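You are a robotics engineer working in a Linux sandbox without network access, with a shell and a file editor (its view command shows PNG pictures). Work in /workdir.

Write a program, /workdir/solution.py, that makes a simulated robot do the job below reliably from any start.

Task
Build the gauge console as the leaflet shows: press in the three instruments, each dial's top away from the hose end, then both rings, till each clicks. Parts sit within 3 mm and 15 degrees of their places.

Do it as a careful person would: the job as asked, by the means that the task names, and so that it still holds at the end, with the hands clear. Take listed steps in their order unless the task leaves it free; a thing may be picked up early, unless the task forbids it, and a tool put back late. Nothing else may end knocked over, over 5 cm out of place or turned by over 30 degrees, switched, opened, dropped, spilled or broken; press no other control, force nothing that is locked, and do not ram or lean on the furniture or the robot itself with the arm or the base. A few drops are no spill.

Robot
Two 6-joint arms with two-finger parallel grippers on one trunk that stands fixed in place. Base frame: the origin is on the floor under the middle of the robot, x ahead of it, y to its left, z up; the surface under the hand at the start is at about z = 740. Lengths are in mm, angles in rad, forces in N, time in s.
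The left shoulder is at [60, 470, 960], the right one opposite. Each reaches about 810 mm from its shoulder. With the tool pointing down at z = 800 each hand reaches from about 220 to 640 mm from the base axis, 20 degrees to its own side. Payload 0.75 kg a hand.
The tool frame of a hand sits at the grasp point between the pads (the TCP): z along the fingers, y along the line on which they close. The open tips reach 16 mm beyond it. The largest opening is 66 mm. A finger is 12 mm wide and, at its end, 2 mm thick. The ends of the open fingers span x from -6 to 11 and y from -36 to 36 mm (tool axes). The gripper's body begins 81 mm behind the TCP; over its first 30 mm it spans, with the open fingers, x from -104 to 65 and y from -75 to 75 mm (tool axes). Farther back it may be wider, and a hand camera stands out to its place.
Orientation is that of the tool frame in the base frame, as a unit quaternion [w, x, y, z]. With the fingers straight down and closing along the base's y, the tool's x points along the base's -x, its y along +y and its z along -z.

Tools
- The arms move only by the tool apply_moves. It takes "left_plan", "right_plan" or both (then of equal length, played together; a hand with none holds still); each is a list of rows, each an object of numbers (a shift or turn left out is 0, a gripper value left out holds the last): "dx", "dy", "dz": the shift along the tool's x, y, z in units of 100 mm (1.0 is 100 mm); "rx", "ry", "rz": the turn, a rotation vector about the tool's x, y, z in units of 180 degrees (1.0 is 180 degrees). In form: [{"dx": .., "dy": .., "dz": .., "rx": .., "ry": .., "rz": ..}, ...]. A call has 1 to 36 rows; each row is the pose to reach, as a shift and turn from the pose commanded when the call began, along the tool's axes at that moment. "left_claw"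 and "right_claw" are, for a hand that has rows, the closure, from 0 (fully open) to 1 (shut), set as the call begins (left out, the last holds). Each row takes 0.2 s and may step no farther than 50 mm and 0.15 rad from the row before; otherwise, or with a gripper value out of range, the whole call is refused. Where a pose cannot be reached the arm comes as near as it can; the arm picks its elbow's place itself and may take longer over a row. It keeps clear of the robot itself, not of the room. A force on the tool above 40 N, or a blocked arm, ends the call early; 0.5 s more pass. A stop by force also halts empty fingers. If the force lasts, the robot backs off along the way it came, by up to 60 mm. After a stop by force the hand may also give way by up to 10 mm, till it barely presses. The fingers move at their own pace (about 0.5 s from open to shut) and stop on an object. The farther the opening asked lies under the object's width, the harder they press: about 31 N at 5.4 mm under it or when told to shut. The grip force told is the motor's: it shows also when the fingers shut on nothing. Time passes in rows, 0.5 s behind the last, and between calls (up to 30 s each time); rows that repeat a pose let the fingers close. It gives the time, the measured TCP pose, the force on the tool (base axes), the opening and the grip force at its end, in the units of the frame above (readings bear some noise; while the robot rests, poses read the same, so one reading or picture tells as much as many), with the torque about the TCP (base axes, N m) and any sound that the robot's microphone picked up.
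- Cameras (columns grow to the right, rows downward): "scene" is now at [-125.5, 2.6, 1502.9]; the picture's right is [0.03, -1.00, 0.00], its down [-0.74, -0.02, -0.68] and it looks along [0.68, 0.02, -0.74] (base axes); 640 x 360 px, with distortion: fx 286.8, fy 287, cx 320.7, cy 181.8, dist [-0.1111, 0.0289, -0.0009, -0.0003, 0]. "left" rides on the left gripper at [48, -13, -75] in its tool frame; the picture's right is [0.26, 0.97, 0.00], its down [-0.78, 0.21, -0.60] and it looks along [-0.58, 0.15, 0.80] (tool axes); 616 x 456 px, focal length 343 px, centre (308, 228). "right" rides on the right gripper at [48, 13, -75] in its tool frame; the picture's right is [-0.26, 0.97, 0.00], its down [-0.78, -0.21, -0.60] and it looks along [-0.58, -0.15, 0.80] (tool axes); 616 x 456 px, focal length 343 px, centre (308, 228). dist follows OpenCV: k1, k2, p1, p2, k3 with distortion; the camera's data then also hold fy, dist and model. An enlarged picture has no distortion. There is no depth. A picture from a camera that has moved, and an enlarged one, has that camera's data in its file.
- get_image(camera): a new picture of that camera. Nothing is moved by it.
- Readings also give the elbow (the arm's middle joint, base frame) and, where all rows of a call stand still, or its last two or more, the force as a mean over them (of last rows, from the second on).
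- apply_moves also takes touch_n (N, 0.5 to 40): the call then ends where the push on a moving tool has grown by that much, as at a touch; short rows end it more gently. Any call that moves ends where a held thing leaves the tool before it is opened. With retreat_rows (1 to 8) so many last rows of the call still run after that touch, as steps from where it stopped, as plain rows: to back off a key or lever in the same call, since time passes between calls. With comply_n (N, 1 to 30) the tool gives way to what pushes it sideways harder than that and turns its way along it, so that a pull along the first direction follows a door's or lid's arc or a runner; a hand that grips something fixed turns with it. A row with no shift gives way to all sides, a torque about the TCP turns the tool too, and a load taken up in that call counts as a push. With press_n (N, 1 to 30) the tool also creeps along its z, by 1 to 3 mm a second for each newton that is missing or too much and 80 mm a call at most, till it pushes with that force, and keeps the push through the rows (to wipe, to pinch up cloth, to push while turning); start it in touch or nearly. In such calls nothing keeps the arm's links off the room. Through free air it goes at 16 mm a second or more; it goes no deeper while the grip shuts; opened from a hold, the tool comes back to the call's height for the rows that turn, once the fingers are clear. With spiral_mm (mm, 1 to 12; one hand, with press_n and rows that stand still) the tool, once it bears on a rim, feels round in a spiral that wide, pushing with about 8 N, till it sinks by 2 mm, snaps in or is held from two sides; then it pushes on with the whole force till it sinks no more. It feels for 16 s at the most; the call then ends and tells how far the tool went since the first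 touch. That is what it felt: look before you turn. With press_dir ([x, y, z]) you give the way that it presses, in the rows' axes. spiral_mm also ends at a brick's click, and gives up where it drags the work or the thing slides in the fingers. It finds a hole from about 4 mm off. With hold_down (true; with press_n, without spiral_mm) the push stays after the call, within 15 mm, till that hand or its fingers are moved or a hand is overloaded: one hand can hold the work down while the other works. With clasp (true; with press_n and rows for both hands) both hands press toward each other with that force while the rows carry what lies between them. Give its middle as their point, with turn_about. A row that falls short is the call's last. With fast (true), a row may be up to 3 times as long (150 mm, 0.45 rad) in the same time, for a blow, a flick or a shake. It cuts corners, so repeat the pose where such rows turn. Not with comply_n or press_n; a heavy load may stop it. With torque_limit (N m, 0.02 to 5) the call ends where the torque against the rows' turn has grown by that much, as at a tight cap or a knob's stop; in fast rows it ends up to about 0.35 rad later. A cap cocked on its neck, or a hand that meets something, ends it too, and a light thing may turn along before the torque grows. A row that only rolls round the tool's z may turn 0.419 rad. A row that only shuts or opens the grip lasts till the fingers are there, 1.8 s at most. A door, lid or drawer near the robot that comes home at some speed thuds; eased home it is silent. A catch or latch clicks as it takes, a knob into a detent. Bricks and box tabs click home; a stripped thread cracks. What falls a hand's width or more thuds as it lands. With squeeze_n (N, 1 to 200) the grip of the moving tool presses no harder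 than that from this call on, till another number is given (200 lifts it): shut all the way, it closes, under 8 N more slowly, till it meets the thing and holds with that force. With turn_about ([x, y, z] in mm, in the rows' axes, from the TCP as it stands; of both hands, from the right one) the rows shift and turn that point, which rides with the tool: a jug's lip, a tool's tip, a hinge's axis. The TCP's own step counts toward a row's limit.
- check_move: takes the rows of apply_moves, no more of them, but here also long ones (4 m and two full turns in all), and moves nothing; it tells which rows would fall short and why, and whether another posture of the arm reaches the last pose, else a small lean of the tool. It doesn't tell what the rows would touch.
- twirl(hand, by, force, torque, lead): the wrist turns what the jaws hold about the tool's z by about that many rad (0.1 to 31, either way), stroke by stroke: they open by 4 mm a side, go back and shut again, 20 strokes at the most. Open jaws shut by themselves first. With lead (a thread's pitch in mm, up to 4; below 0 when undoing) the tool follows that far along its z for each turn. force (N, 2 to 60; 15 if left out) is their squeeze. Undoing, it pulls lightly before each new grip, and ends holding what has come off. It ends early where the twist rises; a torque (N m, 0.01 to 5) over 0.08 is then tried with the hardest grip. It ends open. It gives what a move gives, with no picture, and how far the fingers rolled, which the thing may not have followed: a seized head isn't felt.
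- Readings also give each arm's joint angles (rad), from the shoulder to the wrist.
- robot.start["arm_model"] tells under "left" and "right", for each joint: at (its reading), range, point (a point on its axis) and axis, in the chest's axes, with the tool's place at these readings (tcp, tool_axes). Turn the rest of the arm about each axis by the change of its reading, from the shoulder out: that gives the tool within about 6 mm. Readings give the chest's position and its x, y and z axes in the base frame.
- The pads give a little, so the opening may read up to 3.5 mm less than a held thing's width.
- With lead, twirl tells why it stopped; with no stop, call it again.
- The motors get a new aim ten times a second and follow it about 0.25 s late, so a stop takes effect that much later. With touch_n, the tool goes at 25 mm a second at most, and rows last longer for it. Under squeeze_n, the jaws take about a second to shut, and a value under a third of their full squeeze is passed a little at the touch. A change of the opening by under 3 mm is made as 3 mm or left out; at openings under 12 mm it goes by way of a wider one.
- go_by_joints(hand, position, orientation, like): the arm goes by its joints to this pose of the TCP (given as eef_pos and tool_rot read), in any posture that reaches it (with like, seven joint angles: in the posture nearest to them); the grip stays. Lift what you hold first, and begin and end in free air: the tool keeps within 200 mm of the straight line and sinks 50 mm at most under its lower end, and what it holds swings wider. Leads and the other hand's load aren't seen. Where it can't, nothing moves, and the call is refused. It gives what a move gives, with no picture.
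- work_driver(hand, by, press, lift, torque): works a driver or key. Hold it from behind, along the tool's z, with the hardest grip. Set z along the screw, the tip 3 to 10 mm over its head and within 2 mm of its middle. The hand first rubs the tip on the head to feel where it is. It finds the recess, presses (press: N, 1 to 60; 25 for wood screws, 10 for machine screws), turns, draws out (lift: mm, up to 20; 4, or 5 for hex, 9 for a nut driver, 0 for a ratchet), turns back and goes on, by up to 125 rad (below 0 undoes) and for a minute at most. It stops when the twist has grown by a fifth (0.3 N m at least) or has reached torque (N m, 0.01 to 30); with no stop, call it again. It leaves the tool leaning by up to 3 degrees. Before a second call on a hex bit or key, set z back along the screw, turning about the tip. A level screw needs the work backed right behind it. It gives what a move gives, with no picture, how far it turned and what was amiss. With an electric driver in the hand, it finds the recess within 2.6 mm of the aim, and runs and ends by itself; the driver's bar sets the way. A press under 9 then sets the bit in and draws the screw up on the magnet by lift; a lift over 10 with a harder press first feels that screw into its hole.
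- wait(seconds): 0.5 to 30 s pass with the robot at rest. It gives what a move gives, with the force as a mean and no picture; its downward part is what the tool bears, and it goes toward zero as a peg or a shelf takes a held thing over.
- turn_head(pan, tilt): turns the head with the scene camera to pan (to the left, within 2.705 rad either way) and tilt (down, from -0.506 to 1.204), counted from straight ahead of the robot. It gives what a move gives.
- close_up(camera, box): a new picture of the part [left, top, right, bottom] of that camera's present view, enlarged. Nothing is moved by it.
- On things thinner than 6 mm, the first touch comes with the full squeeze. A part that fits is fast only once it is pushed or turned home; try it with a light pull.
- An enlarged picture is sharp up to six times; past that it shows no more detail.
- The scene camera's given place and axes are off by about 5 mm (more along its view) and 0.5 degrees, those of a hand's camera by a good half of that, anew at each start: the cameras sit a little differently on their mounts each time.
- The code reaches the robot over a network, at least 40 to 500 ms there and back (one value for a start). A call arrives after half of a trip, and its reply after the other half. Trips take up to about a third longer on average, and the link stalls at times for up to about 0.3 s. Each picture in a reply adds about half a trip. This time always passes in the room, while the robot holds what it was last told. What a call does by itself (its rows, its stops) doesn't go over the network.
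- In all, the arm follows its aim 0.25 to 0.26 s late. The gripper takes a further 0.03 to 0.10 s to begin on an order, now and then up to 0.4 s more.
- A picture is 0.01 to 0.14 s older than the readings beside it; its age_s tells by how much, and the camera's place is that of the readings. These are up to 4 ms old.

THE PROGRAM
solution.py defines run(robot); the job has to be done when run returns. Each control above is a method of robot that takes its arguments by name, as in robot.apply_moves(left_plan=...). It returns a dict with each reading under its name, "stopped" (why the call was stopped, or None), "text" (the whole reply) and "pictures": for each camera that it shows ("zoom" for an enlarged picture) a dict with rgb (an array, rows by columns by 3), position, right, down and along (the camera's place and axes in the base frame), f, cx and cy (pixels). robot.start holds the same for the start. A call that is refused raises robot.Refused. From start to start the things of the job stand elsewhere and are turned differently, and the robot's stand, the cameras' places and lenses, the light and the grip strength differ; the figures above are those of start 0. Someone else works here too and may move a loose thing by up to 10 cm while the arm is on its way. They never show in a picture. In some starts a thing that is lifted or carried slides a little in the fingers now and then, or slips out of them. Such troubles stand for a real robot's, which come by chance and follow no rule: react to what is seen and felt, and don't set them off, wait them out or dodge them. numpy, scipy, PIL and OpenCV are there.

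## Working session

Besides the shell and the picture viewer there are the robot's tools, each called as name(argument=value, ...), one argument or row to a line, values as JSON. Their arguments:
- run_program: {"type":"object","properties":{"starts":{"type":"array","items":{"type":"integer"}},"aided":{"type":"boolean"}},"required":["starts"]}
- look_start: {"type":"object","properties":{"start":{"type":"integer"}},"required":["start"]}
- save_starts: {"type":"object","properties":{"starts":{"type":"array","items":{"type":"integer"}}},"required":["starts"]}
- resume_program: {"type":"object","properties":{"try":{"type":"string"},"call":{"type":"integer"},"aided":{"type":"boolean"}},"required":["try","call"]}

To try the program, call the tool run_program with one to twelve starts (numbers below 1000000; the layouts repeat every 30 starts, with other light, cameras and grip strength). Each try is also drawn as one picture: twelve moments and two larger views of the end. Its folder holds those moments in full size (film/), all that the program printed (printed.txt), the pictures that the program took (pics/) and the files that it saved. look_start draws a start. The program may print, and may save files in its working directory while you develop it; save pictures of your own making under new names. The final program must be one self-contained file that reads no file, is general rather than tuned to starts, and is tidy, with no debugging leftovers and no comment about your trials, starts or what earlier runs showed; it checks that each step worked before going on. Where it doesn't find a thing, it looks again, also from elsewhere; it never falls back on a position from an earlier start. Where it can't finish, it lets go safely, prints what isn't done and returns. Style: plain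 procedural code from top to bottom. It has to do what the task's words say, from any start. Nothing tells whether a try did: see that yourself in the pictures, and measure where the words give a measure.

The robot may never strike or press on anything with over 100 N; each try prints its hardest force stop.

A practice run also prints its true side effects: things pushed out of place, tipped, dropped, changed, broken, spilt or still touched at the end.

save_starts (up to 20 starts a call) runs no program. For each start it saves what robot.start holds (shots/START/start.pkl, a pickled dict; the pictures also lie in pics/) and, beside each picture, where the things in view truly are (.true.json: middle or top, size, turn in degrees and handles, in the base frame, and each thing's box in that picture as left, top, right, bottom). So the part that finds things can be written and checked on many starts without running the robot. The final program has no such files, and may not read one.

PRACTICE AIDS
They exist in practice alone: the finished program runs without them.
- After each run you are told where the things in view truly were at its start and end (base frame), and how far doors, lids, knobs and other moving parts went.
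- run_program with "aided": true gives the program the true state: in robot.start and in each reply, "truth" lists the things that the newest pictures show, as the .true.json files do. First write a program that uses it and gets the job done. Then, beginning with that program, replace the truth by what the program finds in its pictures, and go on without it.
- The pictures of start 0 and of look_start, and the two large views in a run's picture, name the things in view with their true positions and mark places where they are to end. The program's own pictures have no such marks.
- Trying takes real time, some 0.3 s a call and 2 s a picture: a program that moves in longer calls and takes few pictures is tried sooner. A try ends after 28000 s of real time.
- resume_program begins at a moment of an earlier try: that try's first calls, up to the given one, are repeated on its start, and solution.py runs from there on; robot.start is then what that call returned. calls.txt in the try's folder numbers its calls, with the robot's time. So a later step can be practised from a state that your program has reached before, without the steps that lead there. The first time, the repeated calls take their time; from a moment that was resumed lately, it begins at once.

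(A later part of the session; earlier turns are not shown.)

```bash
cd /workdir/dev; ls; wc -l vis.py arms.py job.py dbg.py e8.py; cat arms.py
```

```text
arms.py
bundle.py
core.py
core_old.py
dbg.py
e1.py
e2.py
e3.py
e3b.py
e4.py
e5.py
e6.py
e7.py
e8.py
fit_fingers.py
job.py
lg.sh
lib0.py
m1.py
m2.py
m3.py
m4.py
m5.py
mk.sh
p_cmd.py
plot.py
show.py
sol.py
t_ik.py
t_plan.py
t_scene.py
tile.py
util.py
vis.py
vis0.py
  403 vis.py
  290 arms.py
  297 job.py
   36 dbg.py
   34 e8.py
 1060 total
# ---------------------------------------------------------------- the arms

def load_arm(hand):
    model = robot.start["arm_model"][hand]
    chest = frame(squared(np.array(robot.start["chest axes"]).T), robot.start["chest position"])
    points = carry(chest, np.array(model["point"])[JOINTS])
    tcp = chest @ frame(squared(np.array(model["tool_axes"]).T), model["tcp"])
    arm[hand] = dict(
        at=np.array(model["at"])[JOINTS], range=np.array(model["range"])[JOINTS], points=points, tool=tcp,
        axes=unit(np.array(model["axis"])[JOINTS] @ chest[:3, :3].T), shoulder=points[1],
        lengths=size(np.array([points[2] - points[1], points[4] - points[2], tcp[:3, 3] - points[4]])),
        mount=inv(reading(hand)) @ camera_of(robot.start["pictures"][hand]),
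        errors=np.zeros(18), lag=np.zeros(6), sag=np.array([0, -0.014, 0, 0, 0, 0]), parked=False)


def other(hand):
    return HANDS[1 - HANDS.index(hand)]


def heading_to(hand, p):
    d = p - arm[hand]["shoulder"]
    return np.arctan2(d[1], d[0])


def reading(hand):
    w, x, y, z = now[hand + "_tool_rot"]
    return frame(Rot.from_quat([x, y, z, w]).as_matrix(), now[hand + "_eef_pos"])


def links(hand, q):
    """The tool's pose at joint angles q, with each joint's place and axis."""
    a, T, places, axes = arm[hand], np.eye(4), [], []
    for point, axis, angle in zip(a["points"], a["axes"], q - a["at"]):
        places.append(carry(T, point))
        axes.append(T[:3, :3] @ axis)
        R = turn(axis * angle)
        T = T @ frame(R, point - R @ point)
    return T @ a["tool"], np.array(places), np.array(axes)


def true_tool(hand, q, errors=None):
    """The tool's true pose at motor angles q: the joints sit askew and sag under the arm's weight."""
    e = arm[hand]["errors"] if errors is None else errors
    T, places, axes = links(hand, q)
    lever = np.cross(T[:3, 3] - places, -UP)
    sag = (lever * axes).sum(1) * [0, e[6] / 600, e[7] / 400, e[8] / 200, e[8] / 200, 0]
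    return shifted(links(hand, q + e[:6] + sag)[0], e[9:12])


def true_mount(hand, errors=None):
    return nudge(arm[hand]["mount"], (arm[hand]["errors"] if errors is None else errors)[12:])


def solve_joints(hand, T, q, pose_at):
    for _ in range(15):
        here, (_, places, axes) = pose_at(q), links(hand, q)
        miss = gap(T, here) * [1, 1, 1, 200, 200, 200]
        if size(miss) < 0.02:
            break
        J = np.vstack([np.cross(axes, here[:3, 3] - places).T, 200 * axes.T])
        step = np.linalg.solve(J.T @ J + 4 * np.eye(6), J.T @ miss)
        q = q + step / max(1.0, abs(step).max() / 0.5)
    return q, size(miss)


def motors(hand):
    q = np.array(now[hand + "_joint angles"])[JOINTS]
    return (q + solve_joints(hand, reading(hand), q, lambda v: links(hand, v)[0])[0]) / 2


def tool(hand):
    return true_tool(hand, motors(hand))


def posture(hand, T):
    """Motor angles, elbow up, that put the tool truly at T, and the room left to the arm's limits in rad."""
    a = arm[hand]
    upper, fore, length = a["lengths"]
    wrist = T[:3, 3] - T[:3, 2] * length - a["shoulder"] - a["errors"][9:12]
    if not 150 < size(wrist) < upper + fore - 1:
        return None, -1.0

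    def arm_angles(v):
        r = size(v)
        return np.array([np.arctan2(v[1], v[0]) * a["axes"][0][2],
                         -np.arcsin(v[2] / r) - np.arccos((upper ** 2 + r ** 2 - fore ** 2) / (2 * upper * r)),
                         np.arccos((r ** 2 - upper ** 2 - fore ** 2) / (2 * upper * fore))])

    angles = arm_angles(wrist)
    q = np.r_[a["at"][:3] + angles - arm_angles(a["points"][4] - a["shoulder"]), 0, 0, 0]
    straight, _, axes = links(hand, q)
    basis = np.c_[axes[3], axes[4], np.cross(axes[3], axes[4])]
    roll, pitch, spin = Rot.from_matrix(squared(basis.T @ T[:3, :3] @ straight[:3, :3].T @ basis)).as_euler("XYX")
    q[3:] = roll, pitch, spin * np.sign(axes[3] @ axes[5])
    q, miss = solve_joints(hand, T, q - a["errors"][:6], lambda v: true_tool(hand, v))
    room = min((q - a["range"][:, 0]).min(), (a["range"][:, 1] - q).min(), angles[2] - 0.12, q[4] - 0.05, 2.0 - abs(q[3]))
    return q, room if miss < 1 else -1.0


def call(method, **arguments):
    reply = getattr(robot, method)(**arguments)
    if "left_eef_pos" in reply:
        now.update(reply)
    sounds.extend(word for word in ("pop", "snap") if word in str(reply.get("heard")))
    return reply


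def steer(hand, commands, step, hold, opening=None):
    """Lead the motors' aim through these joint angles; False if the arm was stopped on the way."""
    a = arm[hand]
    aim = motors(hand) + a["lag"]
    poses = [links(hand, aim)[0]]
    for command in commands:
        lengths = np.diff([links(hand, aim + (command - aim) * k / 4)[0][:3] for k in range(5)], axis=0)
        n = int(np.ceil(4 * max(size(lengths[:, :, 3]).max() / step, np.linalg.norm(lengths[:, :, :3], axis=(1, 2)).max() / 0.17)))
        poses += [links(hand, aim + (command - aim) * k / n)[0] for k in range(1, n + 1)]
        aim = command
    poses += poses[-1:] * hold
    claw = {} if opening is None else {hand + "_claw": float(np.clip(1 - opening / 66, 0, 1))}
    a["parked"] = False
    for first in range(0, len(poses) - 1, 36):
        rows = [gap(inv(poses[first]) @ T, np.eye(4)) / np.repeat([100, np.pi], 3) for T in poses[first + 1:first + 37]]
        plan = [dict(zip(("dx", "dy", "dz", "rx", "ry", "rz"), row.tolist())) for row in rows]
        if call("apply_moves", **{hand + "_plan": plan}, **claw)["stopped"]:
            a["lag"] = np.zeros(6)
            return False
    a["lag"] = aim - motors(hand)
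    return True


def move(hand, targets, step=30.0, hold=1, opening=None):
    """Move through these true poses, taking up each joint's friction first; False if the arm did not get there."""
    a = arm[hand]
    q, lag, commands = motors(hand), a["lag"], []
    for T in targets:
        goal, room = posture(hand, T)
        if room < 0:
            dbg("  UNREACHABLE", hand, T[:3, 3], goal, room)
            return False
        last, way = q, np.sign(goal - q) * (abs(goal - q) > STILL)
        slack = np.where(way == 0, 0, a["sag"] + way * PLAY - lag)
        lag = lag + slack
        commands += [q + lag, goal + lag] if abs(slack).max() > 0.012 else [goal + lag]
        q = goal
    if not steer(hand, commands, step, hold, opening):
        return False
    went = way * (motors(hand) - last) > 3 * STILL
    sag = np.where(went, a["lag"] - way * PLAY, np.clip(a["sag"], a["lag"] - PLAY, a["lag"] + PLAY))
    a["sag"] = a["sag"] + (sag - a["sag"]) * (0.8 if size(q - last) > 0.15 else 0.4)
    dbg("  mv", hand[0], "err", deg(gap(tool(hand), targets[-1])).round(1), "way", way.astype(int), "sag", (1e3 * a["sag"]).round().astype(int), "F", now[hand + "_contact_force"])
    return True


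def bear(hand, force):
    """Shift the aim so that the hand pushes straight down with about this force, and not sideways."""
    q = motors(hand)
    T, places, axes = links(hand, q)
    lack = (UP * force - now[hand + "_contact_force"]) * [0.6, 0.6, 1.0]
    change = np.cross(axes, carry(T, GRIP) - places) @ -lack / 1000 / STIFFNESS
    done = steer(hand, [q + arm[hand]["lag"] + change], 8.0, 2)
    dbg("  bear", force, now[hand + "_contact_force"], now[hand + "_moment"], now[hand + "_gripper_width"])
    return done


def grip(hand, opening):
    steer(hand, [], 1.0, 4, opening)


def rise(hand, by):
    return move(hand, line(tool(hand), shifted(tool(hand), UP * by), 20), step=15, hold=0)


def park(hand):
    """Take the empty hand up and to its own side, out of the head camera's view of the board."""
    if not arm[hand]["parked"]:
        P = np.array([370, arm[hand]["shoulder"][1] * 0.72, 950])
        low = BOARD_Z + 90 - tool(hand)[2, 3]
        if low > 5:
            rise(hand, low)
        arm[hand]["parked"] = move(hand, [frame(leaning(heading_to(hand, P), 0.1), P)], step=40, hold=0, opening=66)


# ---------------------------------------------------------------- looking

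def enlarge(camera, pose, P, half):
    """An enlarged picture from the camera at pose that spans at least half mm to each side of P."""
    pic = robot.start["pictures"][camera]
    Q = carry(inv(pose), P)
    whole = np.array(pic["rgb"].shape[1::-1], float)
    span = whole / 2 * np.clip(half * pic["f"] / max(Q[2], 1) / (whole[1] / 2), 1 / 6, 1)
    middle = np.clip(Q[:2] / max(Q[2], 1) * pic["f"] + [pic["cx"], pic["cy"]], span, whole - span)
    box = np.r_[middle - span, middle + span].round().astype(int).tolist()
    return view_of(call("close_up", camera=camera, box=box)["pictures"]["zoom"], pose)


def look(camera, P, half):
    return enlarge(camera, world["head"] if camera == "scene" else tool(camera) @ true_mount(camera), P, half)


def see(camera, name, guess, reach, within=np.pi):
    """The part's pose as this camera finds it near guess, or None."""
    part = PARTS[name]
    view = look(camera, carry(guess, UP * part["h"] / 2), part["r"] + 10 + reach)
    spread = (10, 10, 0.01, 1e-4, 1e-4) if camera == "scene" else (10, 10, 10, 0.05, 0.05)
    return fit_part(view, name, guess, reach, np.array(spread), within)


def facing(hand, P, distance, heading, lean, raised):
    """The tool pose at which the hand's camera sees P from that far, raised rad off its axis toward the tool's."""
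    R, mount = leaning(heading, lean), true_mount(hand)
    sight = mount[:3, :3] @ [0, -np.sin(raised), np.cos(raised)]
    return frame(R, P - R @ (mount[:3, 3] + distance * sight))


def see_boot(hand, reach):
    """The boot's pose as this hand's camera finds it within reach mm of where it should be, or None."""
    guess, wide = world["boot"], reach > 15
    view = look(hand, carry(guess, [50, 0, 10]), 80 + reach)
    T = search(view, "boot", guess, reach, (0.9, 1, 1.1) if wide else (1,), (-0.12, 0, 0.12) if wide else (0,))
    spread = (30, 30, 30, 0.1, 0.1, 0.3) if wide else (5, 5, 5, 0.02, 0.02, 0.05)
    T, share = refine(view, "boot", T, T if wide else guess, spread, (5, 4) * wide + (3, 2, 1.2, 0.8, 0.5, 0.4))
    dbg_draw(view, "boot", T, "boot %.2f" % share)
    return T if share > 0.5 - 0.07 * len(fitted) else None


def find_board():
    """Turn the head over the table till it sees the boot, and note the boot and the board under it."""
    for middle in np.array([[560, 0, BOARD_Z], [500, 300, BOARD_Z], [500, -300, BOARD_Z], [420, 0, BOARD_Z]]):
        sight = middle - robot.start["pictures"]["scene"]["position"]
        call("turn_head", pan=float(np.arctan2(sight[1], sight[0])), tilt=float(np.arctan2(-sight[2], size(sight[:2]))))
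        world["head"] = camera_of(call("get_image", camera="scene")["pictures"]["scene"])
        boot, match = spot_boot(look("scene", middle, 230), middle)
        if match < 0.45:
            continue
        view = look("scene", carry(boot, [40, 0, 0]), 90)
        fits = [refine(view, "boot", T, T, (20, 20, 0.01, 1e-4, 1e-4, 0.2), (6, 5, 4, 3, 2, 1.2, 0.8))
                for T in (boot, boot @ upright((105, 0, 0), np.pi))]
        boot, share = max(fits, key=lambda fit: fit[1])
        dbg_draw(view, "boot", boot, "boot %.2f %.2f" % (fits[0][1], fits[1][1]))
        if share > 0.4:
            world["boot"] = levelled(boot)
            world["board"], world["colour"] = spot_board(look("scene", carry(boot, [40, 0, 0]), 230), boot)
            return True
    return False


def find_mount(hand):
    """Correct the camera's place on the hand by where it sees the open fingers, against the bare table."""
    a = arm[hand]
    for x, y in ((290, 0.35), (300, 0.1), (250, 0.5)):
        P = np.array([x, a["shoulder"][1] * y, 900])
        move(hand, [frame(leaning(heading_to(hand, P), 0.0), P)], step=40, opening=66)
        view = view_of(call("get_image", camera=hand)["pictures"][hand], a["mount"])
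        T = search(view, "fingers", np.eye(4), 9, (0.93, 0.96, 1, 1.04, 1.07))
        T, share = refine(view, "fingers", T, np.eye(4), (5, 5, 5, 0.005, 0.005, 0.005), (3, 2, 1.2, 0.8, 0.5, 0.4))
        dbg_draw(view, "fingers", T, "fingers %.2f" % share)
        dbg("fingers", hand, share, deg(gap(T, np.eye(4))))
        if share > 0.6:
            a["mount"] = inv(T) @ a["mount"]
            return True
    return False


def calibrate(hand):
    """Sight the boot from several sides and fit the errors of the arm's readings to what was seen."""
    a, sightings, middle = arm[hand], [], upright((55, 0, 10))
    spread = np.r_[[0.04] * 3, [0.07] * 3, [0.015] * 3, 10, 10, 5, [0.7 if find_mount(hand) else 2.5] * 3, [0.005] * 3]
    boot = world["boot"] @ middle

    def misses(x):
        out = [gap(true_tool(hand, q, x * spread) @ true_mount(hand, x * spread) @ seen, boot) for q, seen in sightings]
        return np.r_[x, (np.array(out) / [1, 1, 1, 0.007, 0.007, 0.007]).ravel()]

    for distance, swing, lean, raised in ((290, 0, 0.15, 0.1), (250, 0.5, 0.45, 0.2), (240, -0.5, 0.45, 0.2), (200, 0, 0.6, 0.3),
                                          (190, 0.3, 0.5, 0.1), (310, -0.3, 0.3, 0.2), (270, 0.2, 0.3, 0.3), (220, -0.2, 0.4, 0.2)):
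        if not move(hand, [facing(hand, boot[:3, 3], distance, heading_to(hand, boot[:3, 3]) + swing, lean, raised)], step=40, hold=2):
            continue
        T = see_boot(hand, 70 if not sightings else 25)
        if T is not None:
            sightings.append((motors(hand), inv(tool(hand) @ true_mount(hand)) @ T @ middle))
            fit = least_squares(misses, a["errors"] / spread, loss="soft_l1", f_scale=2.0, max_nfev=10)
            a["errors"] = fit.x * spread
            dbg("sight", hand, "was off", deg(gap(T @ middle, boot)), "worst", abs(fit.fun[18:]).max())
        if len(sightings) == 5:
            break
    dbg("errors", np.degrees(a["errors"][:9]), a["errors"][9:15])
    park(hand)
    return len(sightings) >= 3
```

```bash
cd /workdir/dev; cat job.py; cat e8.py; cat dbg.py
```

```text
# ---------------------------------------------------------------- planning

def seat_of(name, boot):
    """Where the middle of the part's underside belongs, with x toward its dial's top."""
    part = PARTS[name]
    return boot @ upright((CUP_X[part["cup"]], 0, CUP_FLOOR + SHOULDER_H * ("bore" in part)))


def things(but):
    """What stands on the board apart from the part named, as upright cylinders: x, y, radius and top."""
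    rows = [(*carry(world["boot"], [x, 0, 0])[:2], r + CUP_WALL, BOARD_Z + BOOT_H) for x, r in zip(CUP_X, CUP_R)]
    rows += [(*carry(world["boot"], [x, 0, 0])[:2], 9, BOARD_Z + BOOT_H) for x in (-40, -58)]
    places = {**loose, **{name: seat_of(name, world["boot"]) for name in fitted}}
    return np.array(rows + [(*T[:2, 3], PARTS[name]["r"], T[2, 3] + PARTS[name]["h"]) for name, T in places.items() if name != but])


def hand_balls(opening):
    """The hand in its tool frame as rows of middle and radius, the fingers' ends first."""
    fingers = ((1, 12, 5), (3, 2, 7), (6, -12, 10), (11, -32, 14), (17, -58, 19))
    rows = [(3, side * (opening / 2 + y), z, r) for y, z, r in fingers for side in (-1, 1)]
    rows += [(x, y, -97, 21) for x in (0, 48) for y in (-55, -20, 20, 55)]
    return np.array(rows + [(-82, 0, -108, 30), (-45, 0, -130, 22), (0, 0, -145, 38), (0, 0, -195, 40)], float)


def spare(P, radii, cylinders):
    """The least room between balls at P and the cylinders."""
    aside = size(P[..., None, :2] - cylinders[:, :2]) - cylinders[:, 2]
    above = P[..., None, 2] - cylinders[:, 3]
    return ((np.hypot(np.maximum(aside, 0), np.maximum(above, 0))).min(-1) - radii).min(-1)


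def opening_for(name):
    return min(66.0, 2 * PARTS[name]["r"] + 18)


def holding(name, heading, lean):
    """The tool's axes and place for holding a part whose underside's middle is at the origin."""
    R = leaning(heading, lean)
    return R, UP * (9.0 if "bore" in PARTS[name] else 21.5) - R @ GRIP


def ease(hand, name, foot, headings):
    """How easily, by lean and heading, the hand holds the part at foot; below zero it cannot."""
    a = arm[hand]
    upper, fore, length = a["lengths"]
    R, tcp = holding(name, headings, LEANS)
    wrist = foot + tcp - R[..., 2] * length - a["shoulder"] - a["errors"][9:12]
    reach = size(wrist)
    pitch = np.arcsin(wrist[..., 2] / reach) - np.arccos(np.clip((fore ** 2 + reach ** 2 - upper ** 2) / (2 * fore * reach), -1, 1))
    under = unit(wrist * [1, 1, 0]) * np.sin(pitch)[..., None] - UP * np.cos(pitch)[..., None]
    askew = abs(wrap(headings - heading_to(hand, foot)))
    room = np.minimum((upper + fore - 5 - reach) / 2, ((under * R[..., 2]).sum(-1) - a["errors"][4] - 0.12) * 50)
    room = np.minimum(room, np.minimum((2.2 - askew) * 20, (reach - 230) / 5))
    able, balls = room > 0, hand_balls(opening_for(name))
    P = foot + tcp[able][:, None] + balls[:, :3] @ R[able].transpose(0, 2, 1)
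    near = things(name)
    own = size(near[:, :2] - foot[:2]) < 8
    free = np.minimum(spare(P, balls[:, 3], near[~own]), (P[:, 6:, 2] - balls[6:, 3] - BOARD_Z).min(-1))
    room[able] = np.minimum(room[able], free - 1)
    return np.where(room > 0, np.minimum(room, 9) + 8 * (1 - LEANS) + 2.2 - askew, -1.0)


def best_leg(hand, name, start, goal, any_turn):
    """The easiest way for one hand to take the part from start to goal: its ease, the grip, and both poses."""
    swing = 0.0 if any_turn else yaw_of(goal) - yaw_of(start)
    put = ease(hand, name, goal[:3, 3], HEADINGS)
    take = ease(hand, name, start[:3, 3], HEADINGS - swing) if put.max() > 0 else put
    taken = take.max(1, keepdims=True) if any_turn else take
    both = np.where(np.minimum(taken, put) > 0, 0.9 * np.minimum(taken, put) + 0.05 * (taken + put), -1.0)
    row, column = np.unravel_index(both.argmax(), both.shape)
    if any_turn:
        start = upright(start[:3, 3], yaw_of(goal) + HEADINGS[take[row].argmax()] - HEADINGS[column])
    held = inv(frame(*holding(name, HEADINGS[column] - yaw_of(goal), LEANS[row, 0])))
    return dict(ease=both.max(), hand=hand, held=held, start=start, goal=goal, home=False)


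def plan(name, start):
    """The next leg of the part's way: to its seat, or else to a free spot from which a hand can take it there."""
    ring, seat = "bore" in PARTS[name], seat_of(name, world["boot"])

    def easiest(A, B, any_turn):
        return max((best_leg(hand, name, A, B, any_turn) for hand in HANDS), key=lambda leg: leg["ease"])

    direct = dict(easiest(start, seat, ring), home=True)
    if direct["ease"] > 9:
        return direct
    low, high = world["board"].min(0), world["board"].max(0)
    spots = np.stack(np.meshgrid(np.arange(low[0], high[0], 20), np.arange(low[1], high[1], 20), [BOARD_Z]), -1).reshape(-1, 3)
    r = PARTS[name]["r"]
    spots = spots[(on_board(spots) > r + 12) & (spare(spots[:, None], r, things(name)) > 22)]
    best = (direct["ease"] + 1 if direct["ease"] > 0 else -np.inf, direct)
    for spot in spots[np.argsort(size(spots - start[:3, 3]) + size(spots - seat[:3, 3]))][:70]:
        onward = easiest(upright(spot), seat, True)
        if onward["ease"] < max(best[0], 0):
            continue
        swing = wrap(yaw_of(onward["start"]) - yaw_of(start))
        for share in (1.0,) if ring else (1.0, 0.5):
            leg = easiest(start, upright(spot, yaw_of(start) + share * swing), ring)
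            score = min(leg["ease"], onward["ease"]) - size(spot - start[:3, 3]) / 150 - 30 * (1 - share)
            if leg["ease"] > 0 and score > best[0]:
                best = (score, leg)
    return best[1] if best[1]["ease"] > 0 else None


def arm_balls(hand, T, opening):
    balls, places = hand_balls(opening), links(hand, posture(hand, T)[0])[1]
    fore = places[4] + np.outer(np.linspace(0.15, 1, 7), places[2] - places[4])
    return np.vstack([np.c_[carry(T, balls[:, :3]), balls[:, 3]], np.c_[fore, np.full(7, 38.0)]])


def clearance(A, B):
    return (size(A[:, None, :3] - B[:, :3]) - A[:, None, 3] - B[:, 3]).min()


def lookout(hand, P, busy):
    """A pose from which this hand's camera has a free view of P, clear of the other arm's balls."""
    best, radial = (-np.inf, None), heading_to(hand, P)
    along = np.linspace(0.2, 1, 17)[:, None]
    for distance in (230, 270, 320):
        for swing in np.radians([-45, -30, -15, 0, 15, 30, 45, 60]) * -np.sign(arm[hand]["shoulder"][1]):
            for lean in (0.2, 0.35, 0.5, 0.65):
                T = facing(hand, P, distance, radial + swing, lean, 0.3)
                if posture(hand, T)[1] < 0.2:
                    continue
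                balls, eye = arm_balls(hand, T, 66), carry(T, true_mount(hand)[:3, 3])
                free = clearance(np.hstack([P + along * (eye - P), 28 * (1 - along)]), busy)
                room = min(clearance(balls, busy), world["board"][:, 0].max() + 80 - (balls[:, 0] + balls[:, 3]).max())
                score = min(free, 10) + min(room - 50, 0) - distance / 30 - 12 * lean
                if room > 25 and score > best[0]:
                    best = (score, T, free, room, distance, swing, lean)
    dbg("watch", best[0], np.array(best[2:]))
    return best[1]


def route(hand, name, held, goal):
    """Tool poses that take the held part to goal, as low as the things on the way allow."""
    start, balls, near = tool(hand) @ held, hand_balls(2 * PARTS[name]["r"]), things(name)
    rim = carry(held, rays(16) * PARTS[name]["r"])
    points, radii = np.vstack([balls[:, :3], rim]), np.r_[balls[:, 3], np.zeros(16)]
    for z in max(start[2, 3], goal[2, 3]) + np.arange(0, 70, 5):
        A, B = (shifted(T, UP * (z - T[2, 3])) for T in (start, goal))
        if min(spare(carry(T @ inv(held), points), radii, near) for T in line(A, B, 10)) > 11:
            break
    return [T @ inv(held) for T in [A] + line(A, B, 35) + [goal]]


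# ---------------------------------------------------------------- handling the parts

def survey(name):
    """Find all the loose parts with the head camera, hands aside; the pose of the part named, or None."""
    for hand in HANDS:
        park(hand)
    view = look("scene", np.r_[world["board"].mean(0), BOARD_Z], 190)
    for each in PARTS:
        if each not in fitted:
            place, match = spot_part(view, each)
            dbg("spot", each, place, match) if each == name else 0
            loose.pop(each, None)
            if match > 0.45:
                loose[each] = upright(place)
    T = see("scene", name, loose[name], 2) if name in loose else None
    return None if T is None else levelled(T)


def has(hand, name):
    """Whether the fingers stand as wide as they do on this part."""
    part = PARTS[name]
    return 2 * part.get("neck", part["r"]) - 6 < now[hand + "_gripper_width"] < 2 * part["r"] + 3 and now[hand + "_finger_force"] > 5


def pick(name, leg):
    """Close in on the part by sight, grip it and lift it a little; its pose in the tool frame, or None."""
    hand, held, T = leg["hand"], leg["held"], leg["start"]
    move(hand, [shifted(T, UP * 85) @ inv(held)], step=40, hold=0, opening=opening_for(name))
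    for height, reach in ((40, 15), (12, 6), (0, 5), (0, 4), (0, 4), (0, 4)):
        if not move(hand, line(tool(hand), shifted(T, UP * height) @ inv(held), 25), step=15 if height else 6):
            return None
        seen = see(hand, name, T, reach, np.pi if height > 20 else 0.5)
        if seen is None:
            return None
        T, off = levelled(seen), gap(tool(hand) @ held, seen)
        dbg("part", T[:3, 3], "yaw %.0f tilt %.1f" % (np.degrees(yaw_of(T)), np.degrees(tilt_of(seen))), "off", off[:3], tr(name))
        if abs(wrap(yaw_of(T) - yaw_of(leg["start"]))) > 0.3 or tilt_of(seen) > 0.2:
            return None
        if height == 0 and size(off[:2]) < 2.2 and -1.5 < off[2] < 2.2:
            break
    grip(hand, 0)
    dbg("width", now[hand + "_gripper_width"], now[hand + "_finger_force"])
    held = inv(tool(hand)) @ T
    held[1, 3] = 0
    if not (has(hand, name) and rise(hand, 18) and has(hand, name)):
        return None
    seen = see(hand, name, tool(hand) @ held, 5, 0.5)
    dbg("held", None if seen is None else deg(gap(seen, tool(hand) @ leg["held"])))
    return None if seen is None else inv(tool(hand)) @ seen


def set_down(hand, name, held, goal):
    """Carry the part to a spot on the board and lower it till it stands."""
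    if move(hand, route(hand, name, held, shifted(goal, UP * 15)), step=20):
        seen = see(hand, name, tool(hand) @ held, 8, 0.5)
        held = held if seen is None else inv(tool(hand)) @ seen
        for depth in (1, 2, 3):
            if has(hand, name) and (tool(hand) @ held)[2, 3] > goal[2, 3] + 0.5:
                move(hand, [shifted(goal, -UP * depth) @ inv(held)], step=6)


def press_home(hand):
    """Push down ever harder till it clicks, then ease off; whether it clicked and stayed."""
    before = len(sounds)
    for force in (10, 16, 21, 25, 29, 32, 34, 35):
        if not bear(hand, force) or "snap" in sounds[before:]:
            break
    for force in (12, 5):
        if now[hand + "_contact_force"][2] > force:
            bear(hand, force)
    return sounds[before:][-1:] == ["snap"]


def insert(hand, name, held, goal):
    """With the other hand's camera watching, line the part up over its seat, lower it and press it home."""
    eye, part = other(hand), PARTS[name]
    entry = part["h"] - 3 if "bore" in part else BOOT_H - CUP_FLOOR + 0.5
    busy = np.vstack([arm_balls(hand, T, 2 * part["r"]) for T in (goal @ inv(held), shifted(goal, UP * 30) @ inv(held))])
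    W = lookout(eye, goal[:3, 3] + UP * part["h"], busy)
    if W is None or not move(eye, [shifted(W, UP * 30), W], step=40, hold=3):
        return False
    boot = see_boot(eye, 12)
    if boot is None:
        return False
    dbg("boot by watcher", deg(gap(boot, world["boot"])))
    seat = seat_of(name, boot)
    if "bore" in part:
        below = next(each for each in fitted if PARTS[each]["cup"] == part["cup"])
        seen = see(eye, below, seat_of(below, boot), 4, 0.5)
        dbg("below", deg(gap(seen, seat_of(below, boot))))
        seat = upright(carry(seen, UP * SHOULDER_H), yaw_of(goal))
    seat = levelled(seat)
    path = route(hand, name, held, shifted(seat, UP * (entry + 14)))
    for height in (None, 5, 4, 4, 4, -2, 4, 4, -2, 4, 4, -2):
        if height is not None:
            if height == 4 and lined_up:
                continue
            path = [shifted(seat, UP * (height if height < 0 else entry + height)) @ inv(held)]
        move(hand, path, step=20 if height is None else 5, hold=2)
        seen = see(eye, name, tool(hand) @ held, 8, 0.5) if has(hand, name) else None
        if seen is None:
            return False
        off = gap(seen, seat)
        dbg("at", height, "off", deg(off), "model", gap(tool(hand) @ held, seat)[:3], tr(name))
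        held = inv(tool(hand)) @ seen
        lined_up = size(off[:2]) < 1.1 and size(off[3:5]) < 0.035 and abs(off[5]) < 0.08 and height != -2
        if off[2] < entry - 4:
            break
    else:
        return False
    clicked = press_home(hand)
    grip(hand, 2 * part["r"] + 14)
    rise(hand, 45)
    seen = see(eye, name, seat, 6, 0.5)
    dbg("seated", clicked, None if seen is None else deg(gap(seen, seat)), tr(name))
    return clicked


def fit(name):
    """Bring one part into its seat, looking for it afresh after every leg and every mishap."""
    for _ in range(8):
        start = survey(name)
        leg = None if start is None else plan(name, start)
        if leg is None:
            continue
        hand = leg["hand"]
        dbg("PLAN", name, hand, "home" if leg["home"] else "stage", "ease %.1f" % leg["ease"], "lean %.0f" % np.degrees(np.arccos(-leg["held"][2, 2])), leg["goal"][:3, 3], np.degrees(yaw_of(leg["start"])), np.degrees(yaw_of(leg["goal"])))
        held = pick(name, leg)
        if held is not None and not leg["home"]:
            set_down(hand, name, held, leg["goal"])
        elif held is not None and insert(hand, name, held, leg["goal"]):
            fitted.append(name)
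            loose.pop(name, None)
            return True
        grip(hand, opening_for(name))
    return False


def run(given):
    global robot
    robot = given
    now.update(robot.start)
    for hand in HANDS:
        load_arm(hand)
        park(hand)
    if find_board() and all([calibrate(hand) for hand in HANDS]):
        all(fit(name) for name in PARTS)
    for hand in HANDS:
        park(hand)
    missing = [name for name in PARTS if name not in fitted]
    print("Not done: " + ", ".join(missing) if missing else "The console is built.")

def run(r):
    global robot
    robot = r
    now.update(r.start)
    rng = np.random.default_rng(int(now["left_eef_pos"][2] * 10))
    rec = world["rec"] = []
    for h in HANDS:
        load_arm(h)
    for h in HANDS[::-1]:
        P = np.array([370, arm[h]["shoulder"][1] * 0.72, 950]); T = frame(leaning(heading_to(h, P), 0.1), P)
        x, y, z, w = Rot.from_matrix(T[:3, :3]).as_quat()
        rep = call("go_by_joints", hand=h, position=P.tolist(), orientation=[w, x, y, z])
        arm[h]["lag"] = posture(h, T)[0] - motors(h)
        dbg(h, "anchor", deg(gap(reading(h), T)), arm[h]["lag"] * 1e3)
    def go(h, aim, tag, hold=1, step=30):
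        q0 = motors(h); a0 = q0 + arm[h]["lag"]
        steer(h, [] if aim is None else [aim], step, hold)
        rec.append((h, tag, a0, a0 if aim is None else aim, q0, motors(h), now[h + "_contact_force"], now[h + "_moment"]))
    for h in HANDS:
        s = np.sign(arm[h]["shoulder"][1]); home = motors(h)
        for k in range(22):
            while True:
                P = np.array([rng.uniform(470, 640), rng.uniform(-80, 200) * s, rng.uniform(850, 900)])
                q, room = posture(h, frame(leaning(heading_to(h, P) + rng.uniform(-.6, .6), rng.uniform(.2, .9)), P))
                if room > 0.25: break
            go(h, q, "big")
            if k % 2: go(h, None, "zero", 2)
        P = np.array([600, 20 * s, 865.])
        for k in range(36):
            T = frame(leaning(heading_to(h, P), 0.72), P + rng.normal(0, 1, 3) * [2, 2, 12])
            go(h, posture(h, T)[0], "small", hold=(1, 6)[k % 2], step=6)
            if k % 3 == 0: go(h, None, "zero", 2)
        go(h, home, "big")


import pickle, time
np.set_printoptions(precision=2, suppress=True, linewidth=220)
LOG, DRAWN, TRUTH = [], [], {}
NAMES = {"pressure gauge capsule": "pressure gauge", "depth gauge capsule": "depth gauge", "compass capsule": "compass", "gauge guard ring": "guard ring", "compass bezel": "compass bezel"}
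_call = call
def call(method, **a):
    r = _call(method, **a)
    for t in r.get("truth", []) or []:
        if t["name"] in NAMES: TRUTH[NAMES[t["name"]]] = t
    LOG.append((method, a, {k: v for k, v in r.items() if k not in ("pictures",)}))
    extra = [l for l in r["text"].split("\n") if l.split(":")[0] not in r and "joints allow" not in l and method not in ("close_up", "get_image")]
    new = {k: v for k, v in r.items() if k not in robot.start and "joints allow" not in k and "mean force" not in k and "cx and" not in k and k not in ("taken", "truth")}
    if extra or r.get("stopped") or new: dbg("   !", method, r.get("stopped"), extra, new)
    return r
OUT = []
def dbg(*a):
    OUT.append("%6.1f " % now.get("time", 0) + " ".join(("%.2f" % x if isinstance(x, (float, np.floating)) else str(x)) for x in a))
def deg(d): return np.r_[d[:3], np.degrees(d[3:])]
def tr(name):
    t = TRUTH.get(name); return t and "T%s %d %s" % (np.array(t["centre"]).astype(int), t.get("yaw", 0), t.get("tilt"))
def dbg_draw(view, name, T, label):
    DRAWN.append(dict(rgb=view["rgb"].astype(np.uint8), pose=view["pose"], f=view["f"], centre=view["centre"], name=name, T=T, label=label, time=now.get("time"), truth=dict(TRUTH), fitted=list(fitted),
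                      uv=edges_in(view, name, T)[1] if name else np.zeros((0, 2)), now={k: v for k, v in now.items() if k not in ("pictures", "truth", "text")}))
_run = run
def run(r):
    for t in r.start.get("truth", []) or []:
        if t["name"] in NAMES: TRUTH[NAMES[t["name"]]] = t
    t0 = time.process_time()
    try:
        _run(r)
    finally:
        dbg("cpu", time.process_time() - t0)
        open("dbg.txt", "w").write("\n".join(OUT) + "\n")
        pickle.dump(dict(log=LOG, drawn=DRAWN, arm=arm, world=world), open("log.pkl", "wb"))
```

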